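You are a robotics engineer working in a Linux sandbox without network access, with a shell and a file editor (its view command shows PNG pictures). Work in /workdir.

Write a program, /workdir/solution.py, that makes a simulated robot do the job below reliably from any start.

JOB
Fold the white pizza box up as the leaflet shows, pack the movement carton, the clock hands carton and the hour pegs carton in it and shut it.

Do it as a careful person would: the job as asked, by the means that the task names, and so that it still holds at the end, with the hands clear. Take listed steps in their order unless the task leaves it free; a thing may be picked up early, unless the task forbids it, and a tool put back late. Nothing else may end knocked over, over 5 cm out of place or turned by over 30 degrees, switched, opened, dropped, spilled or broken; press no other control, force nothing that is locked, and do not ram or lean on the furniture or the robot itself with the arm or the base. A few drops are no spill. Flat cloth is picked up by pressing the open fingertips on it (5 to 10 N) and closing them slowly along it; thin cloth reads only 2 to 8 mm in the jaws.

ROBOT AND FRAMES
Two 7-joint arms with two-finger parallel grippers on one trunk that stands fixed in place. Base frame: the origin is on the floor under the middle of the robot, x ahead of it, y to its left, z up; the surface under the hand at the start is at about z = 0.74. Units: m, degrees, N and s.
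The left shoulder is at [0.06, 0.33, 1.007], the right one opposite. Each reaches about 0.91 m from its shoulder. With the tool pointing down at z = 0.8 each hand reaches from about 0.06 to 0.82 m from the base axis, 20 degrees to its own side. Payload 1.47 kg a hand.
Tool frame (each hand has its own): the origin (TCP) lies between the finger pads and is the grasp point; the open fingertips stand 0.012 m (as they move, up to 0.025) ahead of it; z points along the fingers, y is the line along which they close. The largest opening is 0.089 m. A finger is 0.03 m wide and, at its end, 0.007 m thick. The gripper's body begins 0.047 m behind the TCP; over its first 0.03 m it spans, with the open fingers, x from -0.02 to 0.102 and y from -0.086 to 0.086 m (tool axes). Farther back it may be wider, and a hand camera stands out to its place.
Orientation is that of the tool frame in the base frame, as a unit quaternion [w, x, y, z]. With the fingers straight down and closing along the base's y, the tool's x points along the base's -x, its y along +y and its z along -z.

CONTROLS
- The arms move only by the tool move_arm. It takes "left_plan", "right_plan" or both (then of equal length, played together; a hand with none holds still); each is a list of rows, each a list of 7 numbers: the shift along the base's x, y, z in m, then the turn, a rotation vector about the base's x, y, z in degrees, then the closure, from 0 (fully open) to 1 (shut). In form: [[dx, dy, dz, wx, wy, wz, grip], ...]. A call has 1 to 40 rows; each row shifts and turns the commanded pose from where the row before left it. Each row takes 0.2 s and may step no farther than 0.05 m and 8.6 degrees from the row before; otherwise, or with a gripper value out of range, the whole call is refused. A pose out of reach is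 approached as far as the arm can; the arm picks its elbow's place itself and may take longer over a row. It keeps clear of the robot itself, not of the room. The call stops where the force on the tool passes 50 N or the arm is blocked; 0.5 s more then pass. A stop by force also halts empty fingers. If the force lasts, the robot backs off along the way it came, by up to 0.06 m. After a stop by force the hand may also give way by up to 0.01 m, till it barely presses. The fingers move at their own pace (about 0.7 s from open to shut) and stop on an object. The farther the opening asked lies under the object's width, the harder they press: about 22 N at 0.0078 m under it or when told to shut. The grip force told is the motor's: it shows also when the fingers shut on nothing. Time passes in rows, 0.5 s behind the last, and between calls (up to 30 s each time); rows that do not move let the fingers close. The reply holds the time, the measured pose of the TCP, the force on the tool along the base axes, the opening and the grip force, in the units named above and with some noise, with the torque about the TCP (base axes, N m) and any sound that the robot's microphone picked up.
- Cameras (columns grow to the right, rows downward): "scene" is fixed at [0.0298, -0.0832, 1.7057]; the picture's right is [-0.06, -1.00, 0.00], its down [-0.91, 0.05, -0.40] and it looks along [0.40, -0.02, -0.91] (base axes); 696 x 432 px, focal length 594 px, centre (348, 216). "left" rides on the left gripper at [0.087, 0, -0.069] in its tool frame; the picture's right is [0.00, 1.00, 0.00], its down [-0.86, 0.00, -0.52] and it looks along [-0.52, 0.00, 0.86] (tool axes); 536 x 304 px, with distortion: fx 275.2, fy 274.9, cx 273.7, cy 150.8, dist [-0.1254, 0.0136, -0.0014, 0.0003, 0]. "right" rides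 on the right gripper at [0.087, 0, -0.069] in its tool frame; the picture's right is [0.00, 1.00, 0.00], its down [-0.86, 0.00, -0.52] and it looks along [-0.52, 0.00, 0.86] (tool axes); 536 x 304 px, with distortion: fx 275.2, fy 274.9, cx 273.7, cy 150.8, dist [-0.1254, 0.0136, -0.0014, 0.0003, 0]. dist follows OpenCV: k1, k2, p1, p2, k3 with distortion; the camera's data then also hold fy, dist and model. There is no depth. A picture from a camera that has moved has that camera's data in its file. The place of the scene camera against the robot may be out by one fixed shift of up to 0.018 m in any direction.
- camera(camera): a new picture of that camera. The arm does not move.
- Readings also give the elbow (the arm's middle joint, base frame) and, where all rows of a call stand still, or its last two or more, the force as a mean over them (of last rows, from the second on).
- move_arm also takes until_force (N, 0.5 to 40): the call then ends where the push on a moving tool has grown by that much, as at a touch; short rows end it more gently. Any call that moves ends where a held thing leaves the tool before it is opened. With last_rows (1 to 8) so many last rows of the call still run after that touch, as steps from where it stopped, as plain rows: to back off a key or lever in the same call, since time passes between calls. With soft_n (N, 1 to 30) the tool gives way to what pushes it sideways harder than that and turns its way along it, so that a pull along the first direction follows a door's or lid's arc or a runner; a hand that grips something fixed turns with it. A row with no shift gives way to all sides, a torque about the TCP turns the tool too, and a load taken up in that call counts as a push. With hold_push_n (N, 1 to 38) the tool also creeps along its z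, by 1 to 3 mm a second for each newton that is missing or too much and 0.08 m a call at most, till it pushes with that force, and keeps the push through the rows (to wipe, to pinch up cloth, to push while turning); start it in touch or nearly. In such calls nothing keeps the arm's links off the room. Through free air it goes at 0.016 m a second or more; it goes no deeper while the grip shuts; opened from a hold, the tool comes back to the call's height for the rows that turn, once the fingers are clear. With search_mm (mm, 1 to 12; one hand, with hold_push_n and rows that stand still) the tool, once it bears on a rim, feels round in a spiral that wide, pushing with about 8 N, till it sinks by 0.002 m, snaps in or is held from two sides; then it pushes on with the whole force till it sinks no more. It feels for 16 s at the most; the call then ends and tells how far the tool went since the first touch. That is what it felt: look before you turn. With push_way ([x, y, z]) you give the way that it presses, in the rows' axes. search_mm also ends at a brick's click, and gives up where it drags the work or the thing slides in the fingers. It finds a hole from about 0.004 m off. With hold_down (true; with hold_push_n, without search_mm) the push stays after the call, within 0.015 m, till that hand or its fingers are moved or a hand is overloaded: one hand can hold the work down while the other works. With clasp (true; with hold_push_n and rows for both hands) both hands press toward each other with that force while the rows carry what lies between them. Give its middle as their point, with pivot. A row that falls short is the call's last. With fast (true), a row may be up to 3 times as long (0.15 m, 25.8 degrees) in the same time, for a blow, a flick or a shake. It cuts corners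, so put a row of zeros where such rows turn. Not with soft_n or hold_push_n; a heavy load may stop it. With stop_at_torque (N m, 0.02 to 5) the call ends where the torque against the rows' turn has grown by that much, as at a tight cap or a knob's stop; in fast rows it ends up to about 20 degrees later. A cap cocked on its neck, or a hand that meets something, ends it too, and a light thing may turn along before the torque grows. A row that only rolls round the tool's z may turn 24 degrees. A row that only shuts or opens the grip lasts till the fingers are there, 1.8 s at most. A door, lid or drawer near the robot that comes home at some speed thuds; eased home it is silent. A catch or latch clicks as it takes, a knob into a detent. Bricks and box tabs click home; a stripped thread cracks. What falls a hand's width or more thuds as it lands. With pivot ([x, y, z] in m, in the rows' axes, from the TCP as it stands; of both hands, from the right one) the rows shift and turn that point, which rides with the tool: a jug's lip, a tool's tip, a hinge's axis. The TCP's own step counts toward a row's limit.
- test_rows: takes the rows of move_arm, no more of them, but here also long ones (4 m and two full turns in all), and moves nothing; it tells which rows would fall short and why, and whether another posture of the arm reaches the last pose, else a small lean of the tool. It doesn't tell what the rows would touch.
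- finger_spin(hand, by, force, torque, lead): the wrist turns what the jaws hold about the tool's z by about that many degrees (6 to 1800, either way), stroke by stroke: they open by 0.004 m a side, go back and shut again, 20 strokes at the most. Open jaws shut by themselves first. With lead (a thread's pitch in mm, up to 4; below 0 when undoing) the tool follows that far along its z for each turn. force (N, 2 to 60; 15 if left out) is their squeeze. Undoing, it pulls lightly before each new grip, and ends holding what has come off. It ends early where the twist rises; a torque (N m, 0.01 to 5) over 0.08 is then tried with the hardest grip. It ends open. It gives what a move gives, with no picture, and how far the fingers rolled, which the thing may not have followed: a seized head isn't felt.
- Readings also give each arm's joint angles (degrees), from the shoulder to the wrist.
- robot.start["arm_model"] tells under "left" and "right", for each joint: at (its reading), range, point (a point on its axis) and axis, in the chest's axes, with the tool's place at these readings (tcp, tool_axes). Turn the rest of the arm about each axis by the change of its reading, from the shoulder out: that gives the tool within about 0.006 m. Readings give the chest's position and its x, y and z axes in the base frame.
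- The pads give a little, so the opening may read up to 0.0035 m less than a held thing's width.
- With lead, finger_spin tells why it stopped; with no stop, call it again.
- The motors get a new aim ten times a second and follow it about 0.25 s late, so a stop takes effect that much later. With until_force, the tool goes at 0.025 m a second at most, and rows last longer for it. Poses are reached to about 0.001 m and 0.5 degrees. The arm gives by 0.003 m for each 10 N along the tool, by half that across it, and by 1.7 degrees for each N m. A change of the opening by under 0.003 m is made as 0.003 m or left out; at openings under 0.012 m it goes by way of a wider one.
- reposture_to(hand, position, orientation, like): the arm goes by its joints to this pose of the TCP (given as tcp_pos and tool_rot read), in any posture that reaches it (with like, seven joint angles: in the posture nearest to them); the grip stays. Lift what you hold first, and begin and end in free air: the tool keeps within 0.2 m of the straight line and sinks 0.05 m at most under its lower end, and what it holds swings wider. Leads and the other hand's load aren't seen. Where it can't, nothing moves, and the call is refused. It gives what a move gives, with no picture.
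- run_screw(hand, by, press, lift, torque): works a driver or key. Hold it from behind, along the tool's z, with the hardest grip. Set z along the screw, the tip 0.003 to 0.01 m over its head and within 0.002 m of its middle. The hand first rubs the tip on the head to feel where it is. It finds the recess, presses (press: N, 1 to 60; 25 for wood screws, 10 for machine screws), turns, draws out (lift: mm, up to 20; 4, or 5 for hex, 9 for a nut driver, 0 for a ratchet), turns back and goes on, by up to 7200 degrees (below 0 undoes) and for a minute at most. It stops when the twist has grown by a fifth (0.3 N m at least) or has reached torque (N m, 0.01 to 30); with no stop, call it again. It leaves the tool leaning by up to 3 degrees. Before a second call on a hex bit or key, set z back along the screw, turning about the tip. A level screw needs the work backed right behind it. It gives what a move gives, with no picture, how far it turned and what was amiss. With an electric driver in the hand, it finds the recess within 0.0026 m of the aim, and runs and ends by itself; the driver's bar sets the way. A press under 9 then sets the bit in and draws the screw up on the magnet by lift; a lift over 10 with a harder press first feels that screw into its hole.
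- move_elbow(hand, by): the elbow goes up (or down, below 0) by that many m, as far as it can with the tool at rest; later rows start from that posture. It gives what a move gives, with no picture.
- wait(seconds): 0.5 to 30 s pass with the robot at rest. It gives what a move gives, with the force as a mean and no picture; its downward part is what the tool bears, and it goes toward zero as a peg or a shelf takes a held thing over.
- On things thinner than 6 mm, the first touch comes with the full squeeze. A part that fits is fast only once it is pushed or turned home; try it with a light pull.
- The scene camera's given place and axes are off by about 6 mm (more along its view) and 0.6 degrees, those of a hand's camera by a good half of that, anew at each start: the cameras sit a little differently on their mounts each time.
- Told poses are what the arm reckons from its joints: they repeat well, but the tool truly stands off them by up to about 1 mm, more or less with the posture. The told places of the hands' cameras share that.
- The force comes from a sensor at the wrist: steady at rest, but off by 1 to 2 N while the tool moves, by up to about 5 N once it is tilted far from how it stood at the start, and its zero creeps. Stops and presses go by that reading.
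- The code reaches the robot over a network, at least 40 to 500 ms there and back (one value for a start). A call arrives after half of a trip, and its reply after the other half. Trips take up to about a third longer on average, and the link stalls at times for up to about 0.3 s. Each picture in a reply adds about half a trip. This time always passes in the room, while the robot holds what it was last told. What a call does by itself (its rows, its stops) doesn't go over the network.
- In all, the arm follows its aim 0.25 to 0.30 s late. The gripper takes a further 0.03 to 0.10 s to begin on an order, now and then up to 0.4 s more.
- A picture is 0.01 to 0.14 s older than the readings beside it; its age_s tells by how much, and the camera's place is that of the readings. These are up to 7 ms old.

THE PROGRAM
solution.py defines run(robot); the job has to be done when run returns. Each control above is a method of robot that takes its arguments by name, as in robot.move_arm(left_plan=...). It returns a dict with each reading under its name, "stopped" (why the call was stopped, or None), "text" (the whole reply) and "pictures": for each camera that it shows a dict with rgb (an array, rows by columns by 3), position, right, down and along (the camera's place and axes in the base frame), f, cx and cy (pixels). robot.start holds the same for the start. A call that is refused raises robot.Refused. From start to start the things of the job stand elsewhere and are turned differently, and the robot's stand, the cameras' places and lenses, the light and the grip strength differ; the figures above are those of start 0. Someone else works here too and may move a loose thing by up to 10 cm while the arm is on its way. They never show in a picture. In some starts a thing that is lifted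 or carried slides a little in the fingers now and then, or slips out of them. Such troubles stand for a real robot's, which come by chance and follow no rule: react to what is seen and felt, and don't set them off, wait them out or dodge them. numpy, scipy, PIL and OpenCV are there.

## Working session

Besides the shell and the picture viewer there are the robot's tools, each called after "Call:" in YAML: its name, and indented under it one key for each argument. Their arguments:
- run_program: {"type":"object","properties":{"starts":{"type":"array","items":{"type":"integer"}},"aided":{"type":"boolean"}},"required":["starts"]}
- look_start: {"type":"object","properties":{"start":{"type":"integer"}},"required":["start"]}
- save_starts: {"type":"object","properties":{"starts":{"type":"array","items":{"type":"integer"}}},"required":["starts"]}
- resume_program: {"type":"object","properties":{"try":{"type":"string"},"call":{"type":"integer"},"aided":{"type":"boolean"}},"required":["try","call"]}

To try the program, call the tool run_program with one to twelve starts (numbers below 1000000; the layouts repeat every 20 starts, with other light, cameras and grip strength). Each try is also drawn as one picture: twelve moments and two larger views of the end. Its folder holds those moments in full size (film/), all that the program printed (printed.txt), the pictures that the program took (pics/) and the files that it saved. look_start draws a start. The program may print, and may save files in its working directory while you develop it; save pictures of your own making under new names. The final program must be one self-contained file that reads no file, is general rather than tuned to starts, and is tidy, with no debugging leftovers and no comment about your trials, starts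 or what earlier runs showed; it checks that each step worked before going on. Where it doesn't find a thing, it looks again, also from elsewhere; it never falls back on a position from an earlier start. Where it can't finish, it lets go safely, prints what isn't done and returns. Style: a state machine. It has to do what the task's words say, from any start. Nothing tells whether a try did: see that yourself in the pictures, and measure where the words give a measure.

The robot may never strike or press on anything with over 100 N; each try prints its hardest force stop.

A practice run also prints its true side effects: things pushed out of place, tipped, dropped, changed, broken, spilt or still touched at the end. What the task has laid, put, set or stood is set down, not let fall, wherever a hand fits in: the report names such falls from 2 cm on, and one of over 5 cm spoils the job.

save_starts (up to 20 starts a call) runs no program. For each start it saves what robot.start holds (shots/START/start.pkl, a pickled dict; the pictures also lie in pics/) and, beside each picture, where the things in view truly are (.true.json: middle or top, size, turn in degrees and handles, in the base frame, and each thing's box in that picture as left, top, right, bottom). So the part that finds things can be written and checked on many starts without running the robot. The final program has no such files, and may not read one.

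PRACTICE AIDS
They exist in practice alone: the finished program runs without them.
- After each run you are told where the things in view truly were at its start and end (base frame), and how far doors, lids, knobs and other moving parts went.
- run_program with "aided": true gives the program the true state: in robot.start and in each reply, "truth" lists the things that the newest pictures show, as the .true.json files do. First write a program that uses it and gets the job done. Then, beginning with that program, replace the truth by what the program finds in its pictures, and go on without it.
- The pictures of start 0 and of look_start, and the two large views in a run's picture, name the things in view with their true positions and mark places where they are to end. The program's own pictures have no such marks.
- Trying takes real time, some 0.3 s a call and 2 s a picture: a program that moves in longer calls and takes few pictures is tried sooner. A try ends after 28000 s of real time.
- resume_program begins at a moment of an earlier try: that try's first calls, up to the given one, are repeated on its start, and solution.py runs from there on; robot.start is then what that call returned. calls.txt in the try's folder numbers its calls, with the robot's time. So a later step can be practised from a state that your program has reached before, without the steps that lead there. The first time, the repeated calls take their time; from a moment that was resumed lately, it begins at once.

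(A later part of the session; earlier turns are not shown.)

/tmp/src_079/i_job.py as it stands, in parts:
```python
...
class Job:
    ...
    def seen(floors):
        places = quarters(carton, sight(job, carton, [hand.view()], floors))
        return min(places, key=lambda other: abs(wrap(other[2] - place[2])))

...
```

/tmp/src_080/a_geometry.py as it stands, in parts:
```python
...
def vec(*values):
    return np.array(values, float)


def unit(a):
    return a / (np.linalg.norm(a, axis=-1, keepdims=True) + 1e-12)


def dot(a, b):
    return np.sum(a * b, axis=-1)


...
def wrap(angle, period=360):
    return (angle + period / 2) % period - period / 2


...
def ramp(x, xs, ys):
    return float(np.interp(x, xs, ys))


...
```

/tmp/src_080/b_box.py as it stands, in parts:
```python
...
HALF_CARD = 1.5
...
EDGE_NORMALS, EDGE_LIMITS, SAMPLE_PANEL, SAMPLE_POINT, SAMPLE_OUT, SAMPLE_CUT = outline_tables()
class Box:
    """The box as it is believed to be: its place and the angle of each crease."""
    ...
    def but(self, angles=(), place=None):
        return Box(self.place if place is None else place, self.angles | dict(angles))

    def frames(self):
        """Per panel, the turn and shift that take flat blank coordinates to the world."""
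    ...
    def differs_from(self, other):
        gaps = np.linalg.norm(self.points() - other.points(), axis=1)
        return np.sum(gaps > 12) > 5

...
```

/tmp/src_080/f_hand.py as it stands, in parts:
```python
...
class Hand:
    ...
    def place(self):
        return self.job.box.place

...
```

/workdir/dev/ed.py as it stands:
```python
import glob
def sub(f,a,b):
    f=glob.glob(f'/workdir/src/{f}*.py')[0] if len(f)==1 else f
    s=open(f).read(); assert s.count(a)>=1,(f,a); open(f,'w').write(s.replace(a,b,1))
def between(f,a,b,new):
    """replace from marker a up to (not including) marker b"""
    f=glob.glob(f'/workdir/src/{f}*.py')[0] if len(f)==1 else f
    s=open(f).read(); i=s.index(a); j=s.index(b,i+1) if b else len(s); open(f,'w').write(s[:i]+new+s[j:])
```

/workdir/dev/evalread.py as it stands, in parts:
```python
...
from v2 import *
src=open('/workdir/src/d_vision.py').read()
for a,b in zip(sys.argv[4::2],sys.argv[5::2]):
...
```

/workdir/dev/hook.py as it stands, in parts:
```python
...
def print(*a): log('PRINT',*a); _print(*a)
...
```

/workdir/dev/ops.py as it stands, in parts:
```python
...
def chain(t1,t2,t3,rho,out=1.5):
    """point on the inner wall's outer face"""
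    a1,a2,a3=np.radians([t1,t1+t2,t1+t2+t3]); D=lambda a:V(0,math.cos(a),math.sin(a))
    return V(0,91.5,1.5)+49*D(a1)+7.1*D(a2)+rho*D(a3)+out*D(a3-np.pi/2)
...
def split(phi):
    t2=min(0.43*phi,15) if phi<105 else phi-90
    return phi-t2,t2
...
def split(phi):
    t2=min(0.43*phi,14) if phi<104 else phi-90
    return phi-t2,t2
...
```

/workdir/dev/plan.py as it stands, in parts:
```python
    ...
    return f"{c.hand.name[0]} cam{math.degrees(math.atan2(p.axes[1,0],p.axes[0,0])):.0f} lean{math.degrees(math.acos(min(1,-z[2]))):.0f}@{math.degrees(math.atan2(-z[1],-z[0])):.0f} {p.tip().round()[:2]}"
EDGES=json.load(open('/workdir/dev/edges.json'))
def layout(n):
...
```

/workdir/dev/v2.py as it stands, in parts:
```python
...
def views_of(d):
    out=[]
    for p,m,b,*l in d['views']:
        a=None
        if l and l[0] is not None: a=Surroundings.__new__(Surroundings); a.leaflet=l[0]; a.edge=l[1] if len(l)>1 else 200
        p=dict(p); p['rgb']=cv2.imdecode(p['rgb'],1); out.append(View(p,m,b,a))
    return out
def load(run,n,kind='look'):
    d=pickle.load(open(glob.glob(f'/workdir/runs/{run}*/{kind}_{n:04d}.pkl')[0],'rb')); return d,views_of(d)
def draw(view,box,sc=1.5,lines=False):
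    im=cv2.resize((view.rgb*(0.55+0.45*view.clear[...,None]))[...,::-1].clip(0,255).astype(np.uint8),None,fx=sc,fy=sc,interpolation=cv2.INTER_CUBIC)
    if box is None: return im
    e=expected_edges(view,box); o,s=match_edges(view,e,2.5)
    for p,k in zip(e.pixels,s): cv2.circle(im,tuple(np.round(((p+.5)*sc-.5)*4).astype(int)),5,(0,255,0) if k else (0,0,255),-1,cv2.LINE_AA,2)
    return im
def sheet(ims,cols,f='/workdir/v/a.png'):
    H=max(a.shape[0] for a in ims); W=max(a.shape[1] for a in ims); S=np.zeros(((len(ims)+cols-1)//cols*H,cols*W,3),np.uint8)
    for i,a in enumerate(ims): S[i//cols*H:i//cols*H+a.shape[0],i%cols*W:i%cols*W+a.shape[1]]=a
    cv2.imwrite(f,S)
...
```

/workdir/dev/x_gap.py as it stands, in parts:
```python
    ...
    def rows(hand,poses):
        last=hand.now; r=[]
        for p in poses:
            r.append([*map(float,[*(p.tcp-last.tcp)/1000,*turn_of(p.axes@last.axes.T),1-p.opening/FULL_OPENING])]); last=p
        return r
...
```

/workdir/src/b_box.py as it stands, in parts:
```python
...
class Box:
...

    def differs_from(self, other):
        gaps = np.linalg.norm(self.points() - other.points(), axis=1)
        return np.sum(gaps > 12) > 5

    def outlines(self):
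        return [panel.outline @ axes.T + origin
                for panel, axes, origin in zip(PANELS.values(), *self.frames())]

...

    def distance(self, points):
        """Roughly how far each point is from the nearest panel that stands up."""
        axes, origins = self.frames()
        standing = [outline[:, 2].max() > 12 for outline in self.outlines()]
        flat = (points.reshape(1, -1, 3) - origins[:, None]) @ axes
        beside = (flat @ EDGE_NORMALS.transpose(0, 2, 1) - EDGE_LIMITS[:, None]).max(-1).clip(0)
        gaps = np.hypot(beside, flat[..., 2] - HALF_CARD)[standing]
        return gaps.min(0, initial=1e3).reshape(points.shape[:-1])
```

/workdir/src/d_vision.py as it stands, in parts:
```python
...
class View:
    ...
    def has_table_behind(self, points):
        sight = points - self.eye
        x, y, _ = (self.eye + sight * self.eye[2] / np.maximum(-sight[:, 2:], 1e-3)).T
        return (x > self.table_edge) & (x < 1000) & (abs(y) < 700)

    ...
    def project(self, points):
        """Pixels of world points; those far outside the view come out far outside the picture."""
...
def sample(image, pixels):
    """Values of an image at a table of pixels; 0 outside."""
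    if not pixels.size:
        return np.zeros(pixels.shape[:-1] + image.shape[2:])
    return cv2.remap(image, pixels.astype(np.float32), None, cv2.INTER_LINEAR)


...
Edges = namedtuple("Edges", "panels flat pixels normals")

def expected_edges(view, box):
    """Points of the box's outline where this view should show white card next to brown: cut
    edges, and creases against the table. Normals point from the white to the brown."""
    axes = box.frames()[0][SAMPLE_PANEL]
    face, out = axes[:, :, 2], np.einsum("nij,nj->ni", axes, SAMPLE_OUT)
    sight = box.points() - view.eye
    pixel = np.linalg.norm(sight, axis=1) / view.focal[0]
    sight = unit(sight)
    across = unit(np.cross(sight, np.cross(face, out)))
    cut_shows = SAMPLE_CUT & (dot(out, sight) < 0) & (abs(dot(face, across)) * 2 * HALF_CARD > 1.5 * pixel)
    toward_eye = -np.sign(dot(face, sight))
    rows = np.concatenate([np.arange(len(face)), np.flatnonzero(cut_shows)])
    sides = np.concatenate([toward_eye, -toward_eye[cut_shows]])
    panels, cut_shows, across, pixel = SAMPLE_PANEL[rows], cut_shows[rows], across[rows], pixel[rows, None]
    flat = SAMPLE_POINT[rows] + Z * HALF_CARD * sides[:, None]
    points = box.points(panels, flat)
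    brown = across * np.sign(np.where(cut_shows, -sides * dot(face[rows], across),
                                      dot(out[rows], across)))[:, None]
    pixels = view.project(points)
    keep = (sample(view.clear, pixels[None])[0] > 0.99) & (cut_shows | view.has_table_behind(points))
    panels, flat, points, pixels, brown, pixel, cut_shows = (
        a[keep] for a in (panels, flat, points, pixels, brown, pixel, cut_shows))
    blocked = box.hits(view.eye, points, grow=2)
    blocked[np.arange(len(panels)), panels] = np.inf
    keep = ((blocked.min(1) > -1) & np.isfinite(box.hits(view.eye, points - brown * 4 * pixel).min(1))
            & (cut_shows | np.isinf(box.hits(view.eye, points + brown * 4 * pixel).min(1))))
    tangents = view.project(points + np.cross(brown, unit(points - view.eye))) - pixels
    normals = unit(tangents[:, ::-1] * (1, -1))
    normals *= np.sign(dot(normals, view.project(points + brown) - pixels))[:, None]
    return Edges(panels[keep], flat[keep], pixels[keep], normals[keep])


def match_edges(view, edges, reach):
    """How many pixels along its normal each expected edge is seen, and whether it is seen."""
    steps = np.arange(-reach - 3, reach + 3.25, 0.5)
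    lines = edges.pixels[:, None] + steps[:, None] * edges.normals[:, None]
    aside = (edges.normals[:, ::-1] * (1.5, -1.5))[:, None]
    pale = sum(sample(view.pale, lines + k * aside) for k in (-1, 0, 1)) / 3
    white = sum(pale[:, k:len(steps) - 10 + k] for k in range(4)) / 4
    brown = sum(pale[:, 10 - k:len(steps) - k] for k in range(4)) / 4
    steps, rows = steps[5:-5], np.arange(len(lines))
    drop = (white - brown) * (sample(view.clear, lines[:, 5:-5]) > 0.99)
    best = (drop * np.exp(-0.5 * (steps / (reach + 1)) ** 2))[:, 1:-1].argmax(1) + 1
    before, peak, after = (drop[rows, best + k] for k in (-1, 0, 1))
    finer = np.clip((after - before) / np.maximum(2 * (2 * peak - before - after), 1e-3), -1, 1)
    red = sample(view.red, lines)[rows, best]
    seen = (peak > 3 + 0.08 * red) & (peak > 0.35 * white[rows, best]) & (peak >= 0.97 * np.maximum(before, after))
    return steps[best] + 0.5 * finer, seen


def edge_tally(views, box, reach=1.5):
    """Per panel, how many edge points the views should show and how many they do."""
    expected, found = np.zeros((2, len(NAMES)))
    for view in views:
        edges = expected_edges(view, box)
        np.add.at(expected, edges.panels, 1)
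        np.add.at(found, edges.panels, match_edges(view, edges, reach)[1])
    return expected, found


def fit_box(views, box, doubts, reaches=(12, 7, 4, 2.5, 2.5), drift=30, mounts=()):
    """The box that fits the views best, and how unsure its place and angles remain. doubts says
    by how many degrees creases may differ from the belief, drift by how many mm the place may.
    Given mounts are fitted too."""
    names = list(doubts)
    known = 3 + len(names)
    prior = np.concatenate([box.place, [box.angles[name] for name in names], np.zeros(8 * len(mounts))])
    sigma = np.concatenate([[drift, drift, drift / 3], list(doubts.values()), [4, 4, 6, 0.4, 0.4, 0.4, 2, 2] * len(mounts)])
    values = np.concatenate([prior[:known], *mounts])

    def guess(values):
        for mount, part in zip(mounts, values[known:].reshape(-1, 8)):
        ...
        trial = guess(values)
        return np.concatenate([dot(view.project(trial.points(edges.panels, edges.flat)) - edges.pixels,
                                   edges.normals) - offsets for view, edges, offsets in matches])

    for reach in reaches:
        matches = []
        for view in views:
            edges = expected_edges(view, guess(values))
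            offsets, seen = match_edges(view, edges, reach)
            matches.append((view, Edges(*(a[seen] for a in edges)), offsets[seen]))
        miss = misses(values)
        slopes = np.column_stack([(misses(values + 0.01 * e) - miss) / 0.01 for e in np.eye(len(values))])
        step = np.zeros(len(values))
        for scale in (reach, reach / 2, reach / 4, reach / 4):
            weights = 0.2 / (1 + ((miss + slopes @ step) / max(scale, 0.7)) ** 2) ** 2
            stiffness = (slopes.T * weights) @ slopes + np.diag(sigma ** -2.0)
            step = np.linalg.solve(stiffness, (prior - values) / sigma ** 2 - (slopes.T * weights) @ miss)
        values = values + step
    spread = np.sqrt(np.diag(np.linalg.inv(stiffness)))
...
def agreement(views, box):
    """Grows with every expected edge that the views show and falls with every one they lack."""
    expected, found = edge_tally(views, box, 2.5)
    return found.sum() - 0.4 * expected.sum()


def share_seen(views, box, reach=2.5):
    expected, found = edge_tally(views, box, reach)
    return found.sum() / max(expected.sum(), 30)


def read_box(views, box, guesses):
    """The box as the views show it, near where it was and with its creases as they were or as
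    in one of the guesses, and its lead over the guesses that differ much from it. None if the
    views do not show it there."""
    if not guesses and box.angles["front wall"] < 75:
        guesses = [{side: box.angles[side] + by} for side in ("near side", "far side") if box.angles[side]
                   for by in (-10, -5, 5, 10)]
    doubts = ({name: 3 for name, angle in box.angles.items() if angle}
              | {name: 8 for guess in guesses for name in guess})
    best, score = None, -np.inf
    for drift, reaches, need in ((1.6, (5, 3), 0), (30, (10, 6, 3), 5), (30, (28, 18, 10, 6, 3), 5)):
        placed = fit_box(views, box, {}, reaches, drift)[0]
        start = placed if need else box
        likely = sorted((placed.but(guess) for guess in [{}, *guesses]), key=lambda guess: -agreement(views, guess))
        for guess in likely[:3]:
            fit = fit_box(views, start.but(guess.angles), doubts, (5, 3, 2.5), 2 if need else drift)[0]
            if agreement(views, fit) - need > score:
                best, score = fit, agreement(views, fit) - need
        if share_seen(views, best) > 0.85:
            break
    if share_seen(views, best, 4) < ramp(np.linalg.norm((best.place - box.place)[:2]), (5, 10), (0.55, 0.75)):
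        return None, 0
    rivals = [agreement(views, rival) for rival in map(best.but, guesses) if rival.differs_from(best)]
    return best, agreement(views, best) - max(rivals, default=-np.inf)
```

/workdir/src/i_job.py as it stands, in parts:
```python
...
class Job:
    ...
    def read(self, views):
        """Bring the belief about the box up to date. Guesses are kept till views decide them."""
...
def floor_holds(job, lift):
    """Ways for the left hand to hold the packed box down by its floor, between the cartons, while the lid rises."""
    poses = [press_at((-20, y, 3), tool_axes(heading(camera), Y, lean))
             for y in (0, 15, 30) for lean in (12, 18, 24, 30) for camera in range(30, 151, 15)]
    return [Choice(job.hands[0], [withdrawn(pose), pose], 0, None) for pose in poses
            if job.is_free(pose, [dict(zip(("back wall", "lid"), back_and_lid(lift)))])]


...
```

View /workdir/v/a.png

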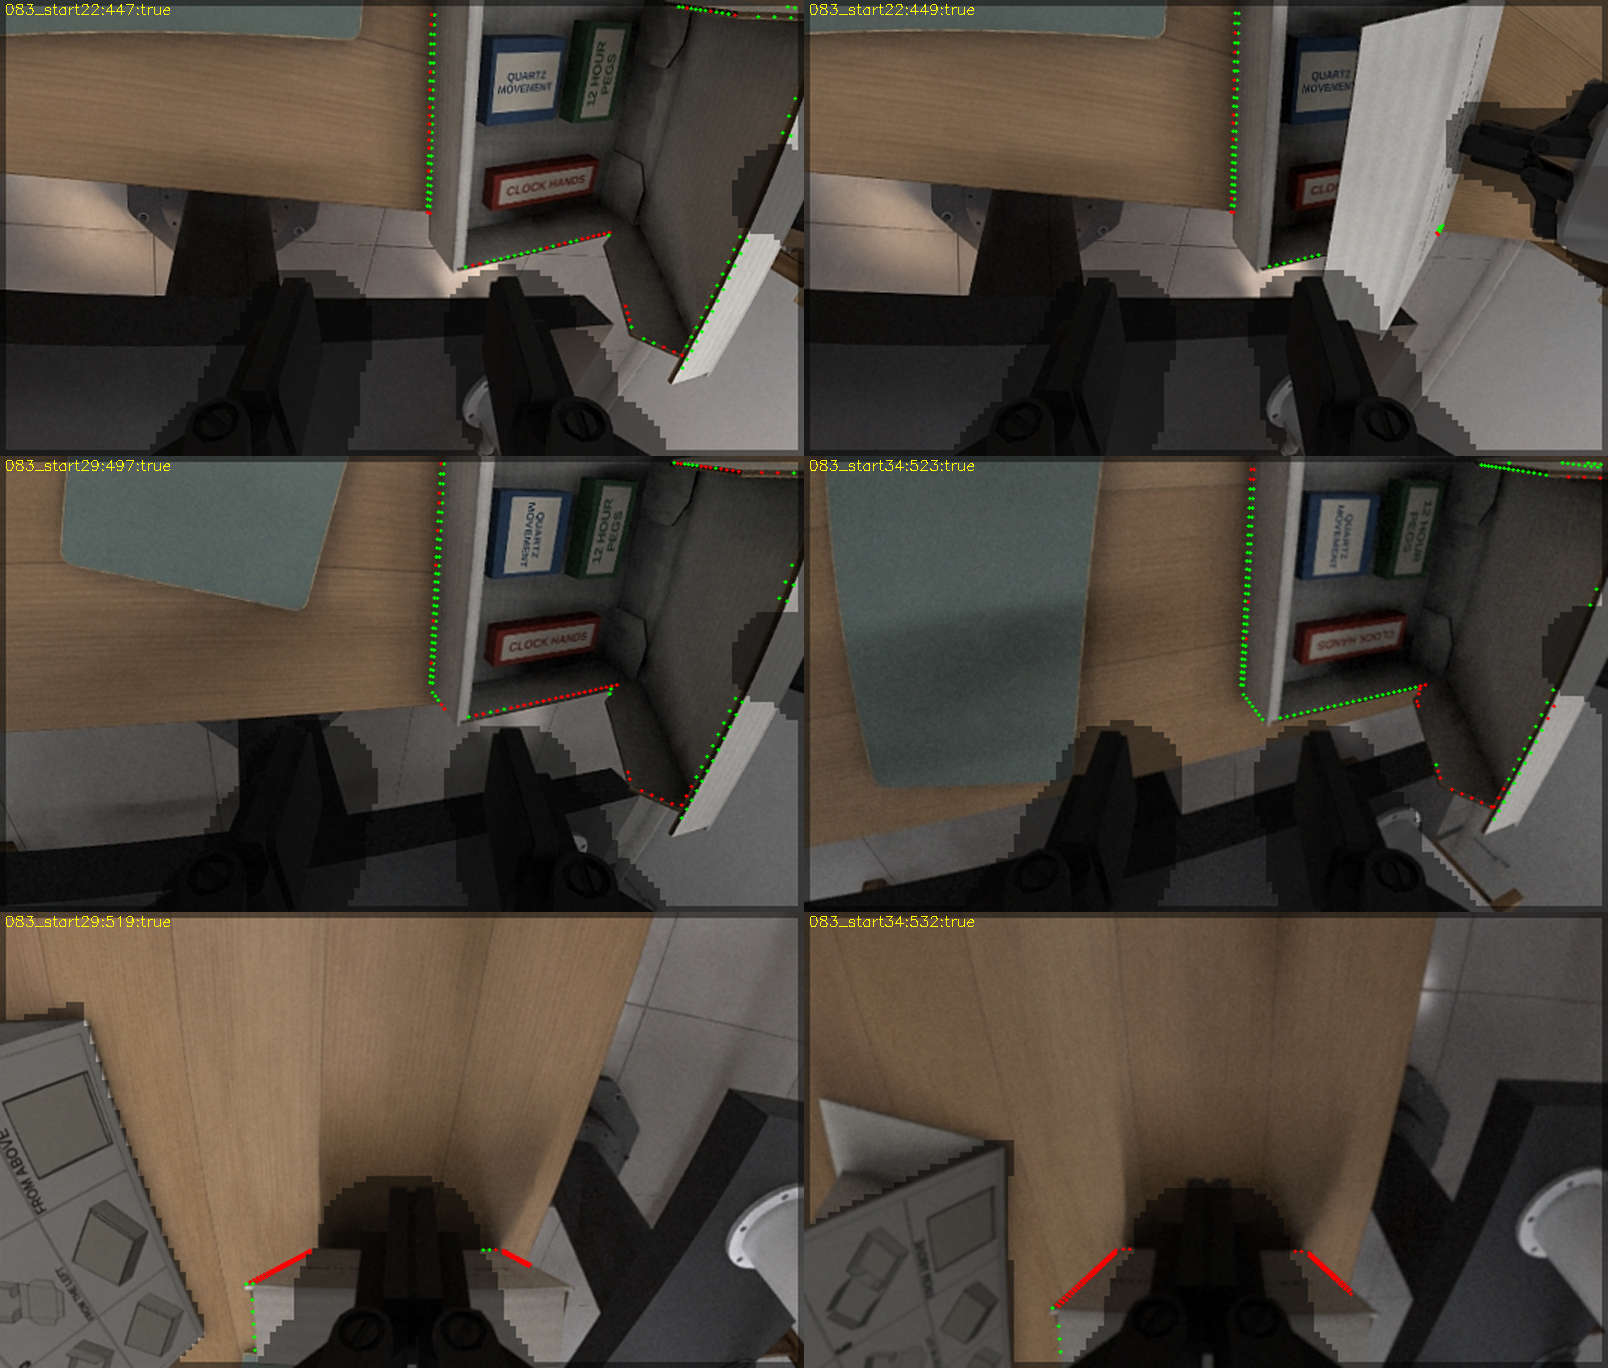

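```bash
cd /workdir; export OMP_NUM_THREADS=1 OPENBLAS_NUM_THREADS=1; cat > dev/evallid.py <<'E'
import sys; sys.path.insert(0,'/workdir/dev')
import v2
from v2 import *
src=open('/workdir/src/d_vision.py').read()
args=[a for a in sys.argv[1:] if a!='-v']
for a,b in zip(args[3::2],args[4::2]):
    assert a in src,a; src=src.replace(a,b)
exec(src,v2.__dict__)
fs=[f for p in args[0].split(',') for f in sorted(glob.glob(f'/workdir/runs/{p}*/look_*.pkl'))]; rows=[]; k=0; t0=time.time(); fails=0
for f in fs:
    d=pickle.load(open(f,'rb'))
    if not d['true']: continue
    b0=Box(*d['box']); tb=Box(*d['true']); lid=tb.angles['back wall']>10
    if (args[1]=='lid')!=lid: continue
    k+=1
    if k%int(args[2]): continue
    vs=v2.views_of(d); b,lead=v2.read_box(vs,b0,d['guesses']); tag=f[14:-4].replace('start','').replace('look_','')+f' n{len(vs)} d{np.hypot(*(b0.place-tb.place)[:2]):.0f}'
    if b is None: fails+=1; print(tag,'FAILED',f'true share {v2.share_seen(vs,tb,4):.2f} of {v2.edge_tally(vs,tb)[0].sum():.0f}'); continue
    e=b.place-tb.place; names=list(d['guesses'][0]) if d['guesses'] else []
    if lid: ae=abs(b.angles['back wall']+b.angles['lid']-tb.angles['back wall']-tb.angles['lid'])
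    else: ae=max([abs(b.angles[n]-tb.angles[n]) for n in names[:1]]+[0])*(lead>=4)
    rows.append((np.hypot(*e[:2]),abs(wrap(e[2])),ae,v2.share_seen(vs,b),v2.edge_tally(vs,b,2.5)[1].sum(),lead<4))
    if rows[-1][0]>5 or ae>9 or '-v' in sys.argv: print(tag,e,f'seen {rows[-1][3]:.2f} lead {lead:.0f}',*(f'{n} {b.angles[n]:.0f}/{tb.angles[n]:.0f}' for n in names[:3]))
R=np.array(rows); np.set_printoptions(precision=2)
print(len(R),'fails',fails,'undecided',R[:,5].sum(),'err',np.percentile(R[:,0],[50,90,99]),'yaw',np.percentile(R[:,1],[50,90,99]),'angle',np.percentile(R[:,2],[50,90,99]),'share',np.percentile(R[:,3],[1,10,50]),f'{(time.time()-t0)/len(R):.1f}s')
E
(python3 dev/evallid.py 083 lid 1 > /tmp/p1 2>&1 & python3 dev/evallid.py 083 rest 4 > /tmp/p2 2>&1; wait); cat /tmp/p1 /tmp/p2
```

```text
083_22/0447 n1 d14 [ 10.5 -23.    0. ] seen 0.79 lead 17 lid 36/32 back wall 90/90 flap 55/56
083_22/0449 n1 d25 FAILED true share 0.95 of 65
083_22/0463 n6 d301 FAILED true share 0.96 of 764
083_22/0484 n1 d1 FAILED true share 0.08 of 63
083_22/0497 n6 d327 FAILED true share 0.99 of 716
083_22/0509 n6 d239 FAILED true share 0.96 of 784
083_22/0521 n6 d243 FAILED true share 0.94 of 765
083_29/0497 n1 d9 FAILED true share 0.73 of 140
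083_29/0519 n1 d2 FAILED true share 0.14 of 86
083_29/0544 n1 d3 FAILED true share 0.16 of 89
083_29/0568 n1 d2 FAILED true share 0.14 of 90
083_29/0593 n1 d2 FAILED true share 0.12 of 91
083_29/0615 n2 d2 FAILED true share 0.52 of 190
083_34/0523 n1 d7 [0.7 1.2 0.8] seen 0.77 lead -1 lid 0/33 back wall 20/90 flap 50/52
083_34/0527 n2 d35 [-0.3 35.1 -2.4] seen 0.65 lead -10 lid 24/14 back wall 90/90 flap 50/52
083_34/0532 n1 d1 FAILED true share 0.05 of 99
083_34/0545 n6 d269 FAILED true share 0.87 of 1318
083_34/0557 n6 d269 FAILED true share 0.89 of 1248
083_34/0569 n6 d269 FAILED true share 0.92 of 1118
083_34/0581 n6 d269 FAILED true share 0.87 of 1319
60 fails 17 undecided 3.0 err [ 1.58  2.31 29.31] yaw [0.12 0.32 1.42] angle [ 0.95  2.86 48.24] share [0.5  0.68 0.87] 3.7s
110 fails 0 undecided 6.0 err [1.41 2.61 4.75] yaw [0.12 0.29 0.6 ] angle [0.   1.63 4.5 ] share [0.65 0.75 0.89] 0.7s
```

```bash
cd /workdir/dev; export OMP_NUM_THREADS=1 OPENBLAS_NUM_THREADS=1; cat > /tmp/st.py <<'E'
import sys; sys.path.insert(0,'/workdir/dev')
from v2 import *
import collections
def shade(box,eye,targets):
    hits=box.hits(eye,targets); panel,far=hits.argmin(1),hits.min(1); ray=unit(targets-eye)
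    normal=box.frames()[0][panel,:,2]; normal=normal*-np.sign(dot(normal,ray))[:,None]
    spot=targets+ray*np.where(np.isfinite(far),far,0)[:,None]+10*normal
    cov=box.hits(vec(*box.place[:2],1e5),spot).min(1)<0
    return np.isfinite(far),normal[:,2],cov,far
S=collections.defaultdict(lambda:[0,0,0])
fs=sorted(glob.glob('/workdir/runs/083*/look_*.pkl'))
for k,f in enumerate(fs):
    d=pickle.load(open(f,'rb'))
    if not d['true']: continue
    tb=Box(*d['true']); lid=tb.angles['back wall']>10
    if not lid and k%3: continue
    box=tb
    for view in views_of(d)[:2]:
        axes = box.frames()[0][SAMPLE_PANEL]
        face, out = axes[:, :, 2], np.einsum("nij,nj->ni", axes, SAMPLE_OUT)
        sight = box.points() - view.eye
        pixel = np.linalg.norm(sight, axis=1) / view.focal[0]
        sight = unit(sight)
        across = unit(np.cross(sight, np.cross(face, out)))
        cut_shows = SAMPLE_CUT & (dot(out, sight) < 0) & (abs(dot(face, across)) * 2 * HALF_CARD > 1.5 * pixel)
        toward_eye = -np.sign(dot(face, sight))
        rows = np.concatenate([np.arange(len(face)), np.flatnonzero(cut_shows)])
        sides = np.concatenate([toward_eye, -toward_eye[cut_shows]]); second=np.arange(len(rows))>=len(face)
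        panels, cut_shows, across, pixel = SAMPLE_PANEL[rows], cut_shows[rows], across[rows], pixel[rows, None]
        flat = SAMPLE_POINT[rows] + Z * HALF_CARD * sides[:, None]
        points = box.points(panels, flat)
        brown = across * np.sign(np.where(cut_shows, -sides * dot(face[rows], across), dot(out[rows], across)))[:, None]
        pixels = view.project(points)
        blocked = box.hits(view.eye, points, grow=2); blocked[np.arange(len(panels)), panels] = np.inf
        keep = (sample(view.clear, pixels[None])[0] > 0.99)&(blocked.min(1)>-1)
        W=shade(box,view.eye,points-brown*4*pixel); B=shade(box,view.eye,points+brown*4*pixel); tab=view.has_table_behind(points)
        tangents = view.project(points + np.cross(brown, unit(points - view.eye))) - pixels
        normals = unit(tangents[:, ::-1] * (1, -1)); normals *= np.sign(dot(normals, view.project(points + brown) - pixels))[:, None]
        keep&=W[0]
        if not keep.any(): continue
        e=Edges(panels[keep],flat[keep],pixels[keep],normals[keep]); seen=match_edges(view,e,3)[1]; rev=match_edges(view,e._replace(normals=-e.normals),3)[1]
        nm=lambda A,i:('up' if A[1][i]>0.75 else 'half' if A[1][i]>0.3 else 'vert' if A[1][i]>-0.2 else 'down')+('C' if A[2][i] else '')
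        for i,s,r in zip(np.flatnonzero(keep),seen,rev):
            b=('cut2' if second[i] else 'cut:'+('box' if B[0][i] else 'wood' if tab[i] else 'floor')) if cut_shows[i] else (nm(B,i)+('' if points[i,2]>10 else 'low')) if B[0][i] else 'wood' if tab[i] else 'floor'
            c=S[nm(W,i),b]; c[0]+=1; c[1]+=s; c[2]+=r
last=None
for k in sorted(S):
    n,s,r=S[k]
    if n>150: print(('\n'+k[0]+':' if k[0]!=last else '')+f' {k[1]} {n} {100*s/n:.0f}/{100*r/n:.0f};',end=''); last=k[0]
E
python3 /tmp/st.py
```

```text
down: half 203 0/37;
downC: floor 223 18/69; vertC 421 8/11; wood 916 4/4;
half: cut2 366 98/19; cut:wood 575 89/1; half 413 0/1; up 300 1/2; uplow 852 2/2; wood 467 79/4;
up: cut2 2376 88/17; cut:box 462 74/21; cut:wood 594 93/1; floor 788 57/5; half 295 1/1; halflow 840 2/2; up 2820 19/10; upC 213 89/0; uplow 26126 2/2; vert 3306 72/1; vertC 757 75/4; vertlow 6661 41/2; wood 10209 86/2;
upC: upC 264 63/0; vertC 151 15/1; vertClow 253 2/4; vertlow 274 25/3;
vert: cut2 496 84/29; cut:box 2276 74/49; cut:floor 317 90/18; cut:wood 3503 95/1; floor 938 42/21; up 4764 9/55; uplow 9870 4/45; vert 2478 22/9; wood 12020 80/3;
vertC: downC 514 17/7; upClow 417 5/5; vertC 252 13/4; wood 296 93/0;
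```

```bash
cd /workdir/dev; export OMP_NUM_THREADS=1 OPENBLAS_NUM_THREADS=1; python3 - <<'E'
from ed import *
sub('b','''    def distance(self, points):''','''    def in_shade(self, eye, targets):
        """Whether rays end on a part of the box that is steep or has another part over it."""
        hits = self.hits(eye, targets)
        far, met = hits.min(1), np.isfinite(hits.min(1))
        spots = targets + unit(targets - eye) * np.where(met, far - 10, 0)[:, None]
        steep = abs(self.frames()[0][hits.argmin(1), 2, 2]) < 0.3
        return met & (steep | (self.hits(vec(*self.place[:2], 1e5), spots).min(1) < 0))

    def distance(self, points):''')
between('d','def expected_edges(view, box):','def match_edges','''def expected_edges(view, box):
    """Points of the box's outline where this view should show white card next to something
    duller: a cut edge, the table, or a part in shade. Normals point from white to dull."""
    axes = box.frames()[0][SAMPLE_PANEL]
    face, out = axes[:, :, 2], np.einsum("nij,nj->ni", axes, SAMPLE_OUT)
    sight = box.points() - view.eye
    pixel = np.linalg.norm(sight, axis=1) / view.focal[0]
    sight = unit(sight)
    across = unit(np.cross(sight, np.cross(face, out)))
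    cut_shows = SAMPLE_CUT & (dot(out, sight) < 0) & (abs(dot(face, across)) * 2 * HALF_CARD > 1.5 * pixel)
    toward_eye = -np.sign(dot(face, sight))
    rows = np.concatenate([np.arange(len(face)), np.flatnonzero(cut_shows)])
    sides = np.concatenate([toward_eye, -toward_eye[cut_shows]])
    flat = SAMPLE_POINT[rows] + Z * HALF_CARD * sides[:, None]
    points = box.points(SAMPLE_PANEL[rows], flat)
    pixels = view.project(points)
    keep = sample(view.clear, pixels[None])[0] > 0.99
    rows, sides, flat, points, pixels = (a[keep] for a in (rows, sides, flat, points, pixels))
    panels, cut_shows, across, face, out = (a[rows] for a in (SAMPLE_PANEL, cut_shows, across, face, out))
    dull = across * np.sign(np.where(cut_shows, -sides * dot(face, across), dot(out, across)))[:, None]
    inner, outer = (points + way * dull * pixel[rows, None] for way in (-4, 4))
    upward = sides * face[:, 2]
    on_table = view.has_table_behind(points) & np.isinf(box.hits(view.eye, outer).min(1)) & (upward > -0.2)
    on_shade = box.in_shade(view.eye, outer) & (upward > 0.75) & (points[:, 2] > 10)
    blocked = box.hits(view.eye, points, grow=2)
    blocked[np.arange(len(panels)), panels] = np.inf
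    keep = (blocked.min(1) > -1) & np.isfinite(box.hits(view.eye, inner).min(1)) & (cut_shows | on_table | on_shade)
    tangents = view.project(points + np.cross(dull, unit(points - view.eye))) - pixels
    normals = unit(tangents[:, ::-1] * (1, -1))
    normals *= np.sign(dot(normals, view.project(points + dull) - pixels))[:, None]
    return Edges(panels[keep], flat[keep], pixels[keep], normals[keep])


''')
s=open('/workdir/src/d_vision.py').read().replace("    brown = sum(pale","    dull = sum(pale").replace("(white - brown)","(white - dull)"); open('/workdir/src/d_vision.py','w').write(s)
sub('/workdir/dev/evallid.py',"    k+=1\n","    if np.hypot(*(b0.place-tb.place)[:2])>150: continue\n    k+=1\n")
E
cd ..; (python3 dev/evallid.py 083 lid 1 > /tmp/p1 2>&1 & python3 dev/evallid.py 083 rest 4 > /tmp/p2 2>&1; wait); cat /tmp/p1 /tmp/p2
```

```text
083_20/0531 n1 d5 [2.5 0.4 0.2] seen 0.75 lead 7 lid 0/34 back wall 0/90 flap 53/55
083_22/0447 n1 d14 FAILED true share 0.89 of 160
083_22/0449 n1 d25 FAILED true share 0.80 of 143
083_22/0475 n6 d10 [ 5.7 -0.7 -0.5] seen 0.87 lead 69 lid 32/27 back wall 39/44 flap 56/56
083_22/0484 n1 d1 FAILED true share 0.00 of 23
083_29/0497 n1 d9 FAILED true share 0.78 of 172
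083_29/0519 n1 d2 FAILED true share 0.17 of 41
083_29/0544 n1 d3 FAILED true share 0.18 of 44
083_29/0568 n1 d2 FAILED true share 0.16 of 44
083_29/0593 n1 d2 FAILED true share 0.13 of 45
083_34/0523 n1 d7 [1.2 1.3 0.8] seen 0.74 lead 4 lid -0/33 back wall 0/90 flap 50/52
083_34/0527 n2 d35 [-0.5 34.8 -2.6] seen 0.67 lead -0 lid 11/14 back wall 39/90 flap 50/52
083_34/0532 n1 d1 FAILED true share 0.08 of 48
60 fails 9 undecided 2.0 err [ 1.57  2.4  17.69] yaw [0.12 0.29 1.53] angle [  0.64   1.81 123.97] share [0.67 0.71 0.83] 3.1s
110 fails 0 undecided 6.0 err [1.36 2.6  4.58] yaw [0.11 0.29 0.6 ] angle [0.   1.63 4.5 ] share [0.61 0.69 0.89] 1.1s
```

```bash
cd /workdir/dev; export OMP_NUM_THREADS=1 OPENBLAS_NUM_THREADS=1; python3 - <<'E'
from ed import *
between('d','def match_edges(view, edges, reach):','def edge_tally','''def edge_profiles(view, edges, reach):
    """Steps (pixels) along the normals, the drop from white to dull at each, and where that is an edge."""
    steps = np.arange(-reach - 3, reach + 3.25, 0.5)
    lines = edges.pixels[:, None] + steps[:, None] * edges.normals[:, None]
    aside = (edges.normals[:, ::-1] * (1.5, -1.5))[:, None]
    pale = sum(sample(view.pale, lines + k * aside) for k in (-1, 0, 1)) / 3
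    white = sum(pale[:, k:len(steps) - 10 + k] for k in range(4)) / 4
    dull = sum(pale[:, 10 - k:len(steps) - k] for k in range(4)) / 4
    drop = (white - dull) * (sample(view.clear, lines[:, 5:-5]) > 0.99)
    return steps[5:-5], drop, (drop > 3 + 0.08 * sample(view.red, lines[:, :-10])) & (drop > 0.35 * white)


def match_edges(view, edges, reach):
    """How many pixels along its normal each expected edge is seen, and whether it is seen."""
    steps, drop, strong = edge_profiles(view, edges, reach)
    rows, best = np.arange(len(drop)), (drop * np.exp(-0.5 * (steps / (reach + 1)) ** 2))[:, 1:-1].argmax(1) + 1
    before, peak, after = (drop[rows, best + k] for k in (-1, 0, 1))
    finer = np.clip((after - before) / np.maximum(2 * (2 * peak - before - after), 1e-3), -1, 1)
    return steps[best] + 0.5 * finer, strong[rows, best] & (peak >= 0.97 * np.maximum(before, after))


''')
between('d','def read_box(views, box, guesses):',None,'''def other_places(views, box, loose):
    """The two best places nearby for the box, by a vote of all edges but those of the loose panels."""
    shifts = np.mgrid[-48:49:2, -48:49:2, -8:9].reshape(3, -1).T
    votes = -np.linalg.norm(shifts * (1, 1, 3), axis=1) / 5
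    for view in views:
        edges = expected_edges(view, box)
        edges = Edges(*(a[~np.isin(edges.panels, loose)] for a in edges))
        slopes = [dot(view.project(box.but(place=box.place + way).points(edges.panels, edges.flat)) - edges.pixels,
                      edges.normals) for way in (X, Y, Z)]
        steps, _, strong = edge_profiles(view, edges, 80)
        for slope, there in zip(np.transpose(slopes), strong):
            votes += np.interp(shifts @ slope, steps, there, 0, 0)
    for _ in range(2):
        shift = shifts[votes.argmax()]
        votes[np.linalg.norm(shifts - shift, axis=1) < 8] = -np.inf
        yield box.place + shift


def read_box(views, box, guesses):
    """The box as the views show it, near where it was and with its creases as they were or as
    in one of the guesses, and its lead over the guesses that differ much from it. None if the
    views do not show it there."""
    if not guesses and box.angles["front wall"] < 75:
        guesses = [{side: box.angles[side] + by} for side in ("near side", "far side") if box.angles[side]
                   for by in (-10, -5, 5, 10)]
    doubts = ({name: 3 for name, angle in box.angles.items() if angle}
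              | {name: 8 for guess in guesses for name in guess})
    loose = np.unique(SAMPLE_PANEL[np.any([box.shifts(box.but(guess)) > 12 for guess in [{}, *guesses]], 0)])
    best, score = None, -np.inf
    for rank, place in enumerate(itertools.chain([box.place], other_places(views, box, loose))):
        start, handicap = box.but(place=place), 5 * (rank > 0)
        placed = fit_box(views, start, {}, (5, 3), 1.6, loose=loose)[0]
        likely = sorted(guesses, key=lambda guess: -agreement(views, placed.but(guess)))
        for guess in [{}, *likely[:3]]:
            fit = fit_box(views, start.but(guess), doubts, (5, 3, 2.5), 3 if rank else 1.6)[0]
            if agreement(views, fit) - handicap > score:
                best, score = fit, agreement(views, fit) - handicap
        if share_seen(views, best) > 0.8:
            break
    if share_seen(views, best, 4) < ramp(np.linalg.norm((best.place - box.place)[:2]), (5, 10), (0.55, 0.7)):
        return box if edge_tally(views, box)[0].sum() < 60 else None, 0
    rivals = [agreement(views, rival) for rival in map(best.but, guesses) if np.sum(rival.shifts(best) > 12) > 5]
    return best, agreement(views, best) - max(rivals, default=-np.inf)
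''')
between('b','    def differs_from(self, other):','    def outlines','''    def shifts(self, other):
        """How far each sample point lies from the same one of another box."""
        return np.linalg.norm(self.points() - other.points(), axis=1)

''')
sub('d','''drift=30, mounts=()):''','''drift=30, mounts=(), loose=()):''')
sub('d','''    Given mounts are fitted too."""''','''    Given mounts are fitted too; loose panels are left out."""''')
sub('d','''            offsets, seen = match_edges(view, edges, reach)
''','''            offsets, seen = match_edges(view, edges, reach)
            seen &= ~np.isin(edges.panels, loose)
''')
sub('/workdir/dev/evallid.py',"    k+=1\n","""    k+=1
    if lid and len(d['views'])==1 and d['guesses'] and tb.angles['back wall']>85: b0=b0.but({'back wall':90,'lid':35} if tb.angles['lid']<50 else {'back wall':90,'lid':66} if tb.angles['lid']<75 else {'back wall':87,'lid':83,'flap':89})
""")
E
grep -n "spread\|fit_box(" ../src/*.py | grep -v "def spread\|in spread" ; cd ..; (python3 dev/evallid.py 083 lid 1 > /tmp/p1 2>&1 & python3 dev/evallid.py 083 rest 4 > /tmp/p2 2>&1; wait); cat /tmp/p1 /tmp/p2
```

```text
../src/b_box.py:47:    """Each panel's edges as half planes, and evenly spread sample points along them."""
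../src/d_vision.py:153:def fit_box(views, box, doubts, reaches=(12, 7, 4, 2.5, 2.5), drift=30, mounts=(), loose=()):
../src/d_vision.py:188:    spread = np.sqrt(np.diag(np.linalg.inv(stiffness)))
../src/d_vision.py:189:    return guess(values), dict(zip(["x", "y", "yaw", *names], spread))
../src/d_vision.py:234:        placed = fit_box(views, start, {}, (5, 3), 1.6, loose=loose)[0]
../src/d_vision.py:237:            fit = fit_box(views, start.but(guess), doubts, (5, 3, 2.5), 3 if rank else 1.6)[0]
../src/i_job.py:197:    job.box = fit_box(views, job.box, {}, (14, 10, 7, 4, 2.5, 2.5), mounts=[hand.mount for hand in job.hands])[0]
083_22/0447 n1 d14 FAILED true share 0.89 of 160
083_22/0449 n1 d25 FAILED true share 0.80 of 143
083_22/0475 n6 d10 [ 5.7 -0.7 -0.5] seen 0.87 lead 69 lid 32/27 back wall 39/44 flap 56/56
083_26/0442 n1 d0 [-8.   1.2  1.5] seen 0.78 lead inf
083_34/0527 n2 d35 [-0.5 34.8 -2.6] seen 0.67 lead -0 lid 11/14 back wall 39/90 flap 50/52
083_34/0532 n1 d1 [-0.7  1.1  0.6] seen 0.00 lead 0 lid 24/14 back wall 90/42 flap 50/52
67 fails 2 undecided 7.0 err [ 1.67  2.42 17.18] yaw [0.12 0.3  1.88] angle [ 0.68  1.61 55.56] share [0.   0.67 0.81] 2.7s
083_26/0176 n1 d4 [-4.5  2.4  1.3] seen 0.73 lead 5
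110 fails 0 undecided 5.0 err [1.36 2.6  4.6 ] yaw [0.12 0.32 0.6 ] angle [0.   1.63 4.5 ] share [0.61 0.69 0.89] 1.0s
```

```bash
cd /workdir; export OMP_NUM_THREADS=1 OPENBLAS_NUM_THREADS=1; cat > dev/dbg.py <<'E'
import sys; sys.path.insert(0,'/workdir/dev')
import v2
from v2 import *
fb=v2.fit_box; ims=[]
for a in sys.argv[1:]:
    run,n,*ang=a.split(':'); d,vs=load(run,int(n)); b0=Box(*d['box']); tb=Box(*d['true']); print(a,'belief-true',b0.place-tb.place,'true agreement',agreement(vs,tb))
    if ang: b0=b0.but({'back wall':float(ang[0]),'lid':float(ang[1])})
    def spy(views,box,*a,**k):
        r=fb(views,box,*a,**k); b=r[0] if isinstance(r,tuple) else r; ns=list(d['guesses'][0]) if d['guesses'] else []
        print('  ',box.place-tb.place,'->',b.place-tb.place,[round(b.angles[n]) for n in ns[:3]],f'{agreement(vs,b):.0f} {share_seen(vs,b):.2f}',end=''); print() if 'loose' not in k else 0; return r
    v2.fit_box=spy; b,l=v2.read_box(vs,b0,d['guesses']); ims+=[draw(vs[0],tb),draw(vs[0],b)]
sheet(ims,2)
E
python3 dev/dbg.py 083_start22:447:90:35 083_start26:442 | sed 's/\[ */[/g; s/  */ /g'
```

```text
083_start22:447:90:35 belief-true [7.7 -11.3 0.2] true agreement 63.0
 [7.7 -11.3 0.2] -> [7.2 -11.4 0.3] [35, 90, 55] -23 0.24 [7.7 -11.3 0.2] -> [7.5 -11.3 0.2] [35, 90, 56] -15 0.29
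 [7.7 -11.3 0.2] -> [7.5 -11.3 0.2] [10, 35, 55] -37 0.12
 [7.7 -11.3 0.2] -> [7.5 -11.3 0.2] [20, 30, 55] -37 0.11
 [7.7 -11.3 0.2] -> [7.5 -11.3 0.2] [11, 46, 55] -37 0.13
 [3.7 -1.3 0.2] -> [3.9 -1.5 0.3] [35, 90, 55] 20 0.54 [3.7 -1.3 0.2] -> [3.2 -0.9 0. ] [35, 91, 55] 25 0.56
 [3.7 -1.3 0.2] -> [3.6 -0.9 0. ] [56, 90, 55] 43 0.65
 [3.7 -1.3 0.2] -> [3.5 -0.9 0. ] [20, 25, 55] 36 0.67
 [3.7 -1.3 0.2] -> [3.6 -0.8 0.1] [-1, 49, 55] 35 0.66
 [51.7 12.7 0.2] -> [51. 12.5 0.3] [35, 90, 55] 11 0.48 [51.7 12.7 0.2] -> [49.6 12.5 0.1] [35, 90, 55] 16 0.51
 [51.7 12.7 0.2] -> [49.6 12.5 0.1] [10, 50, 55] 23 0.60
 [51.7 12.7 0.2] -> [49.6 12.5 0.1] [20, 50, 55] 23 0.60
 [51.7 12.7 0.2] -> [49.6 12.5 0.1] [0, 55, 55] 23 0.61
083_start26:442 belief-true [-0.2 0.3 -0.1] true agreement 35.599999999999994
 [-0.2 0.3 -0.1] -> [-0.3 -0. -0.1] [] 35 0.75 [-0.2 0.3 -0.1] -> [-0.4 0.6 -0.1] [] 34 0.74
 [-0.2 0.3 -0.1] -> [-0.3 -0. -0.1] [] 35 0.75 [-0.2 0.3 -0.1] -> [-1. 1.2 -0. ] [] 37 0.76
 [-8.2 0.3 1.9] -> [-8.4 -0.2 1.7] [] 30 0.72 [-8.2 0.3 1.9] -> [-8. 1.2 1.5] [] 39 0.78
```

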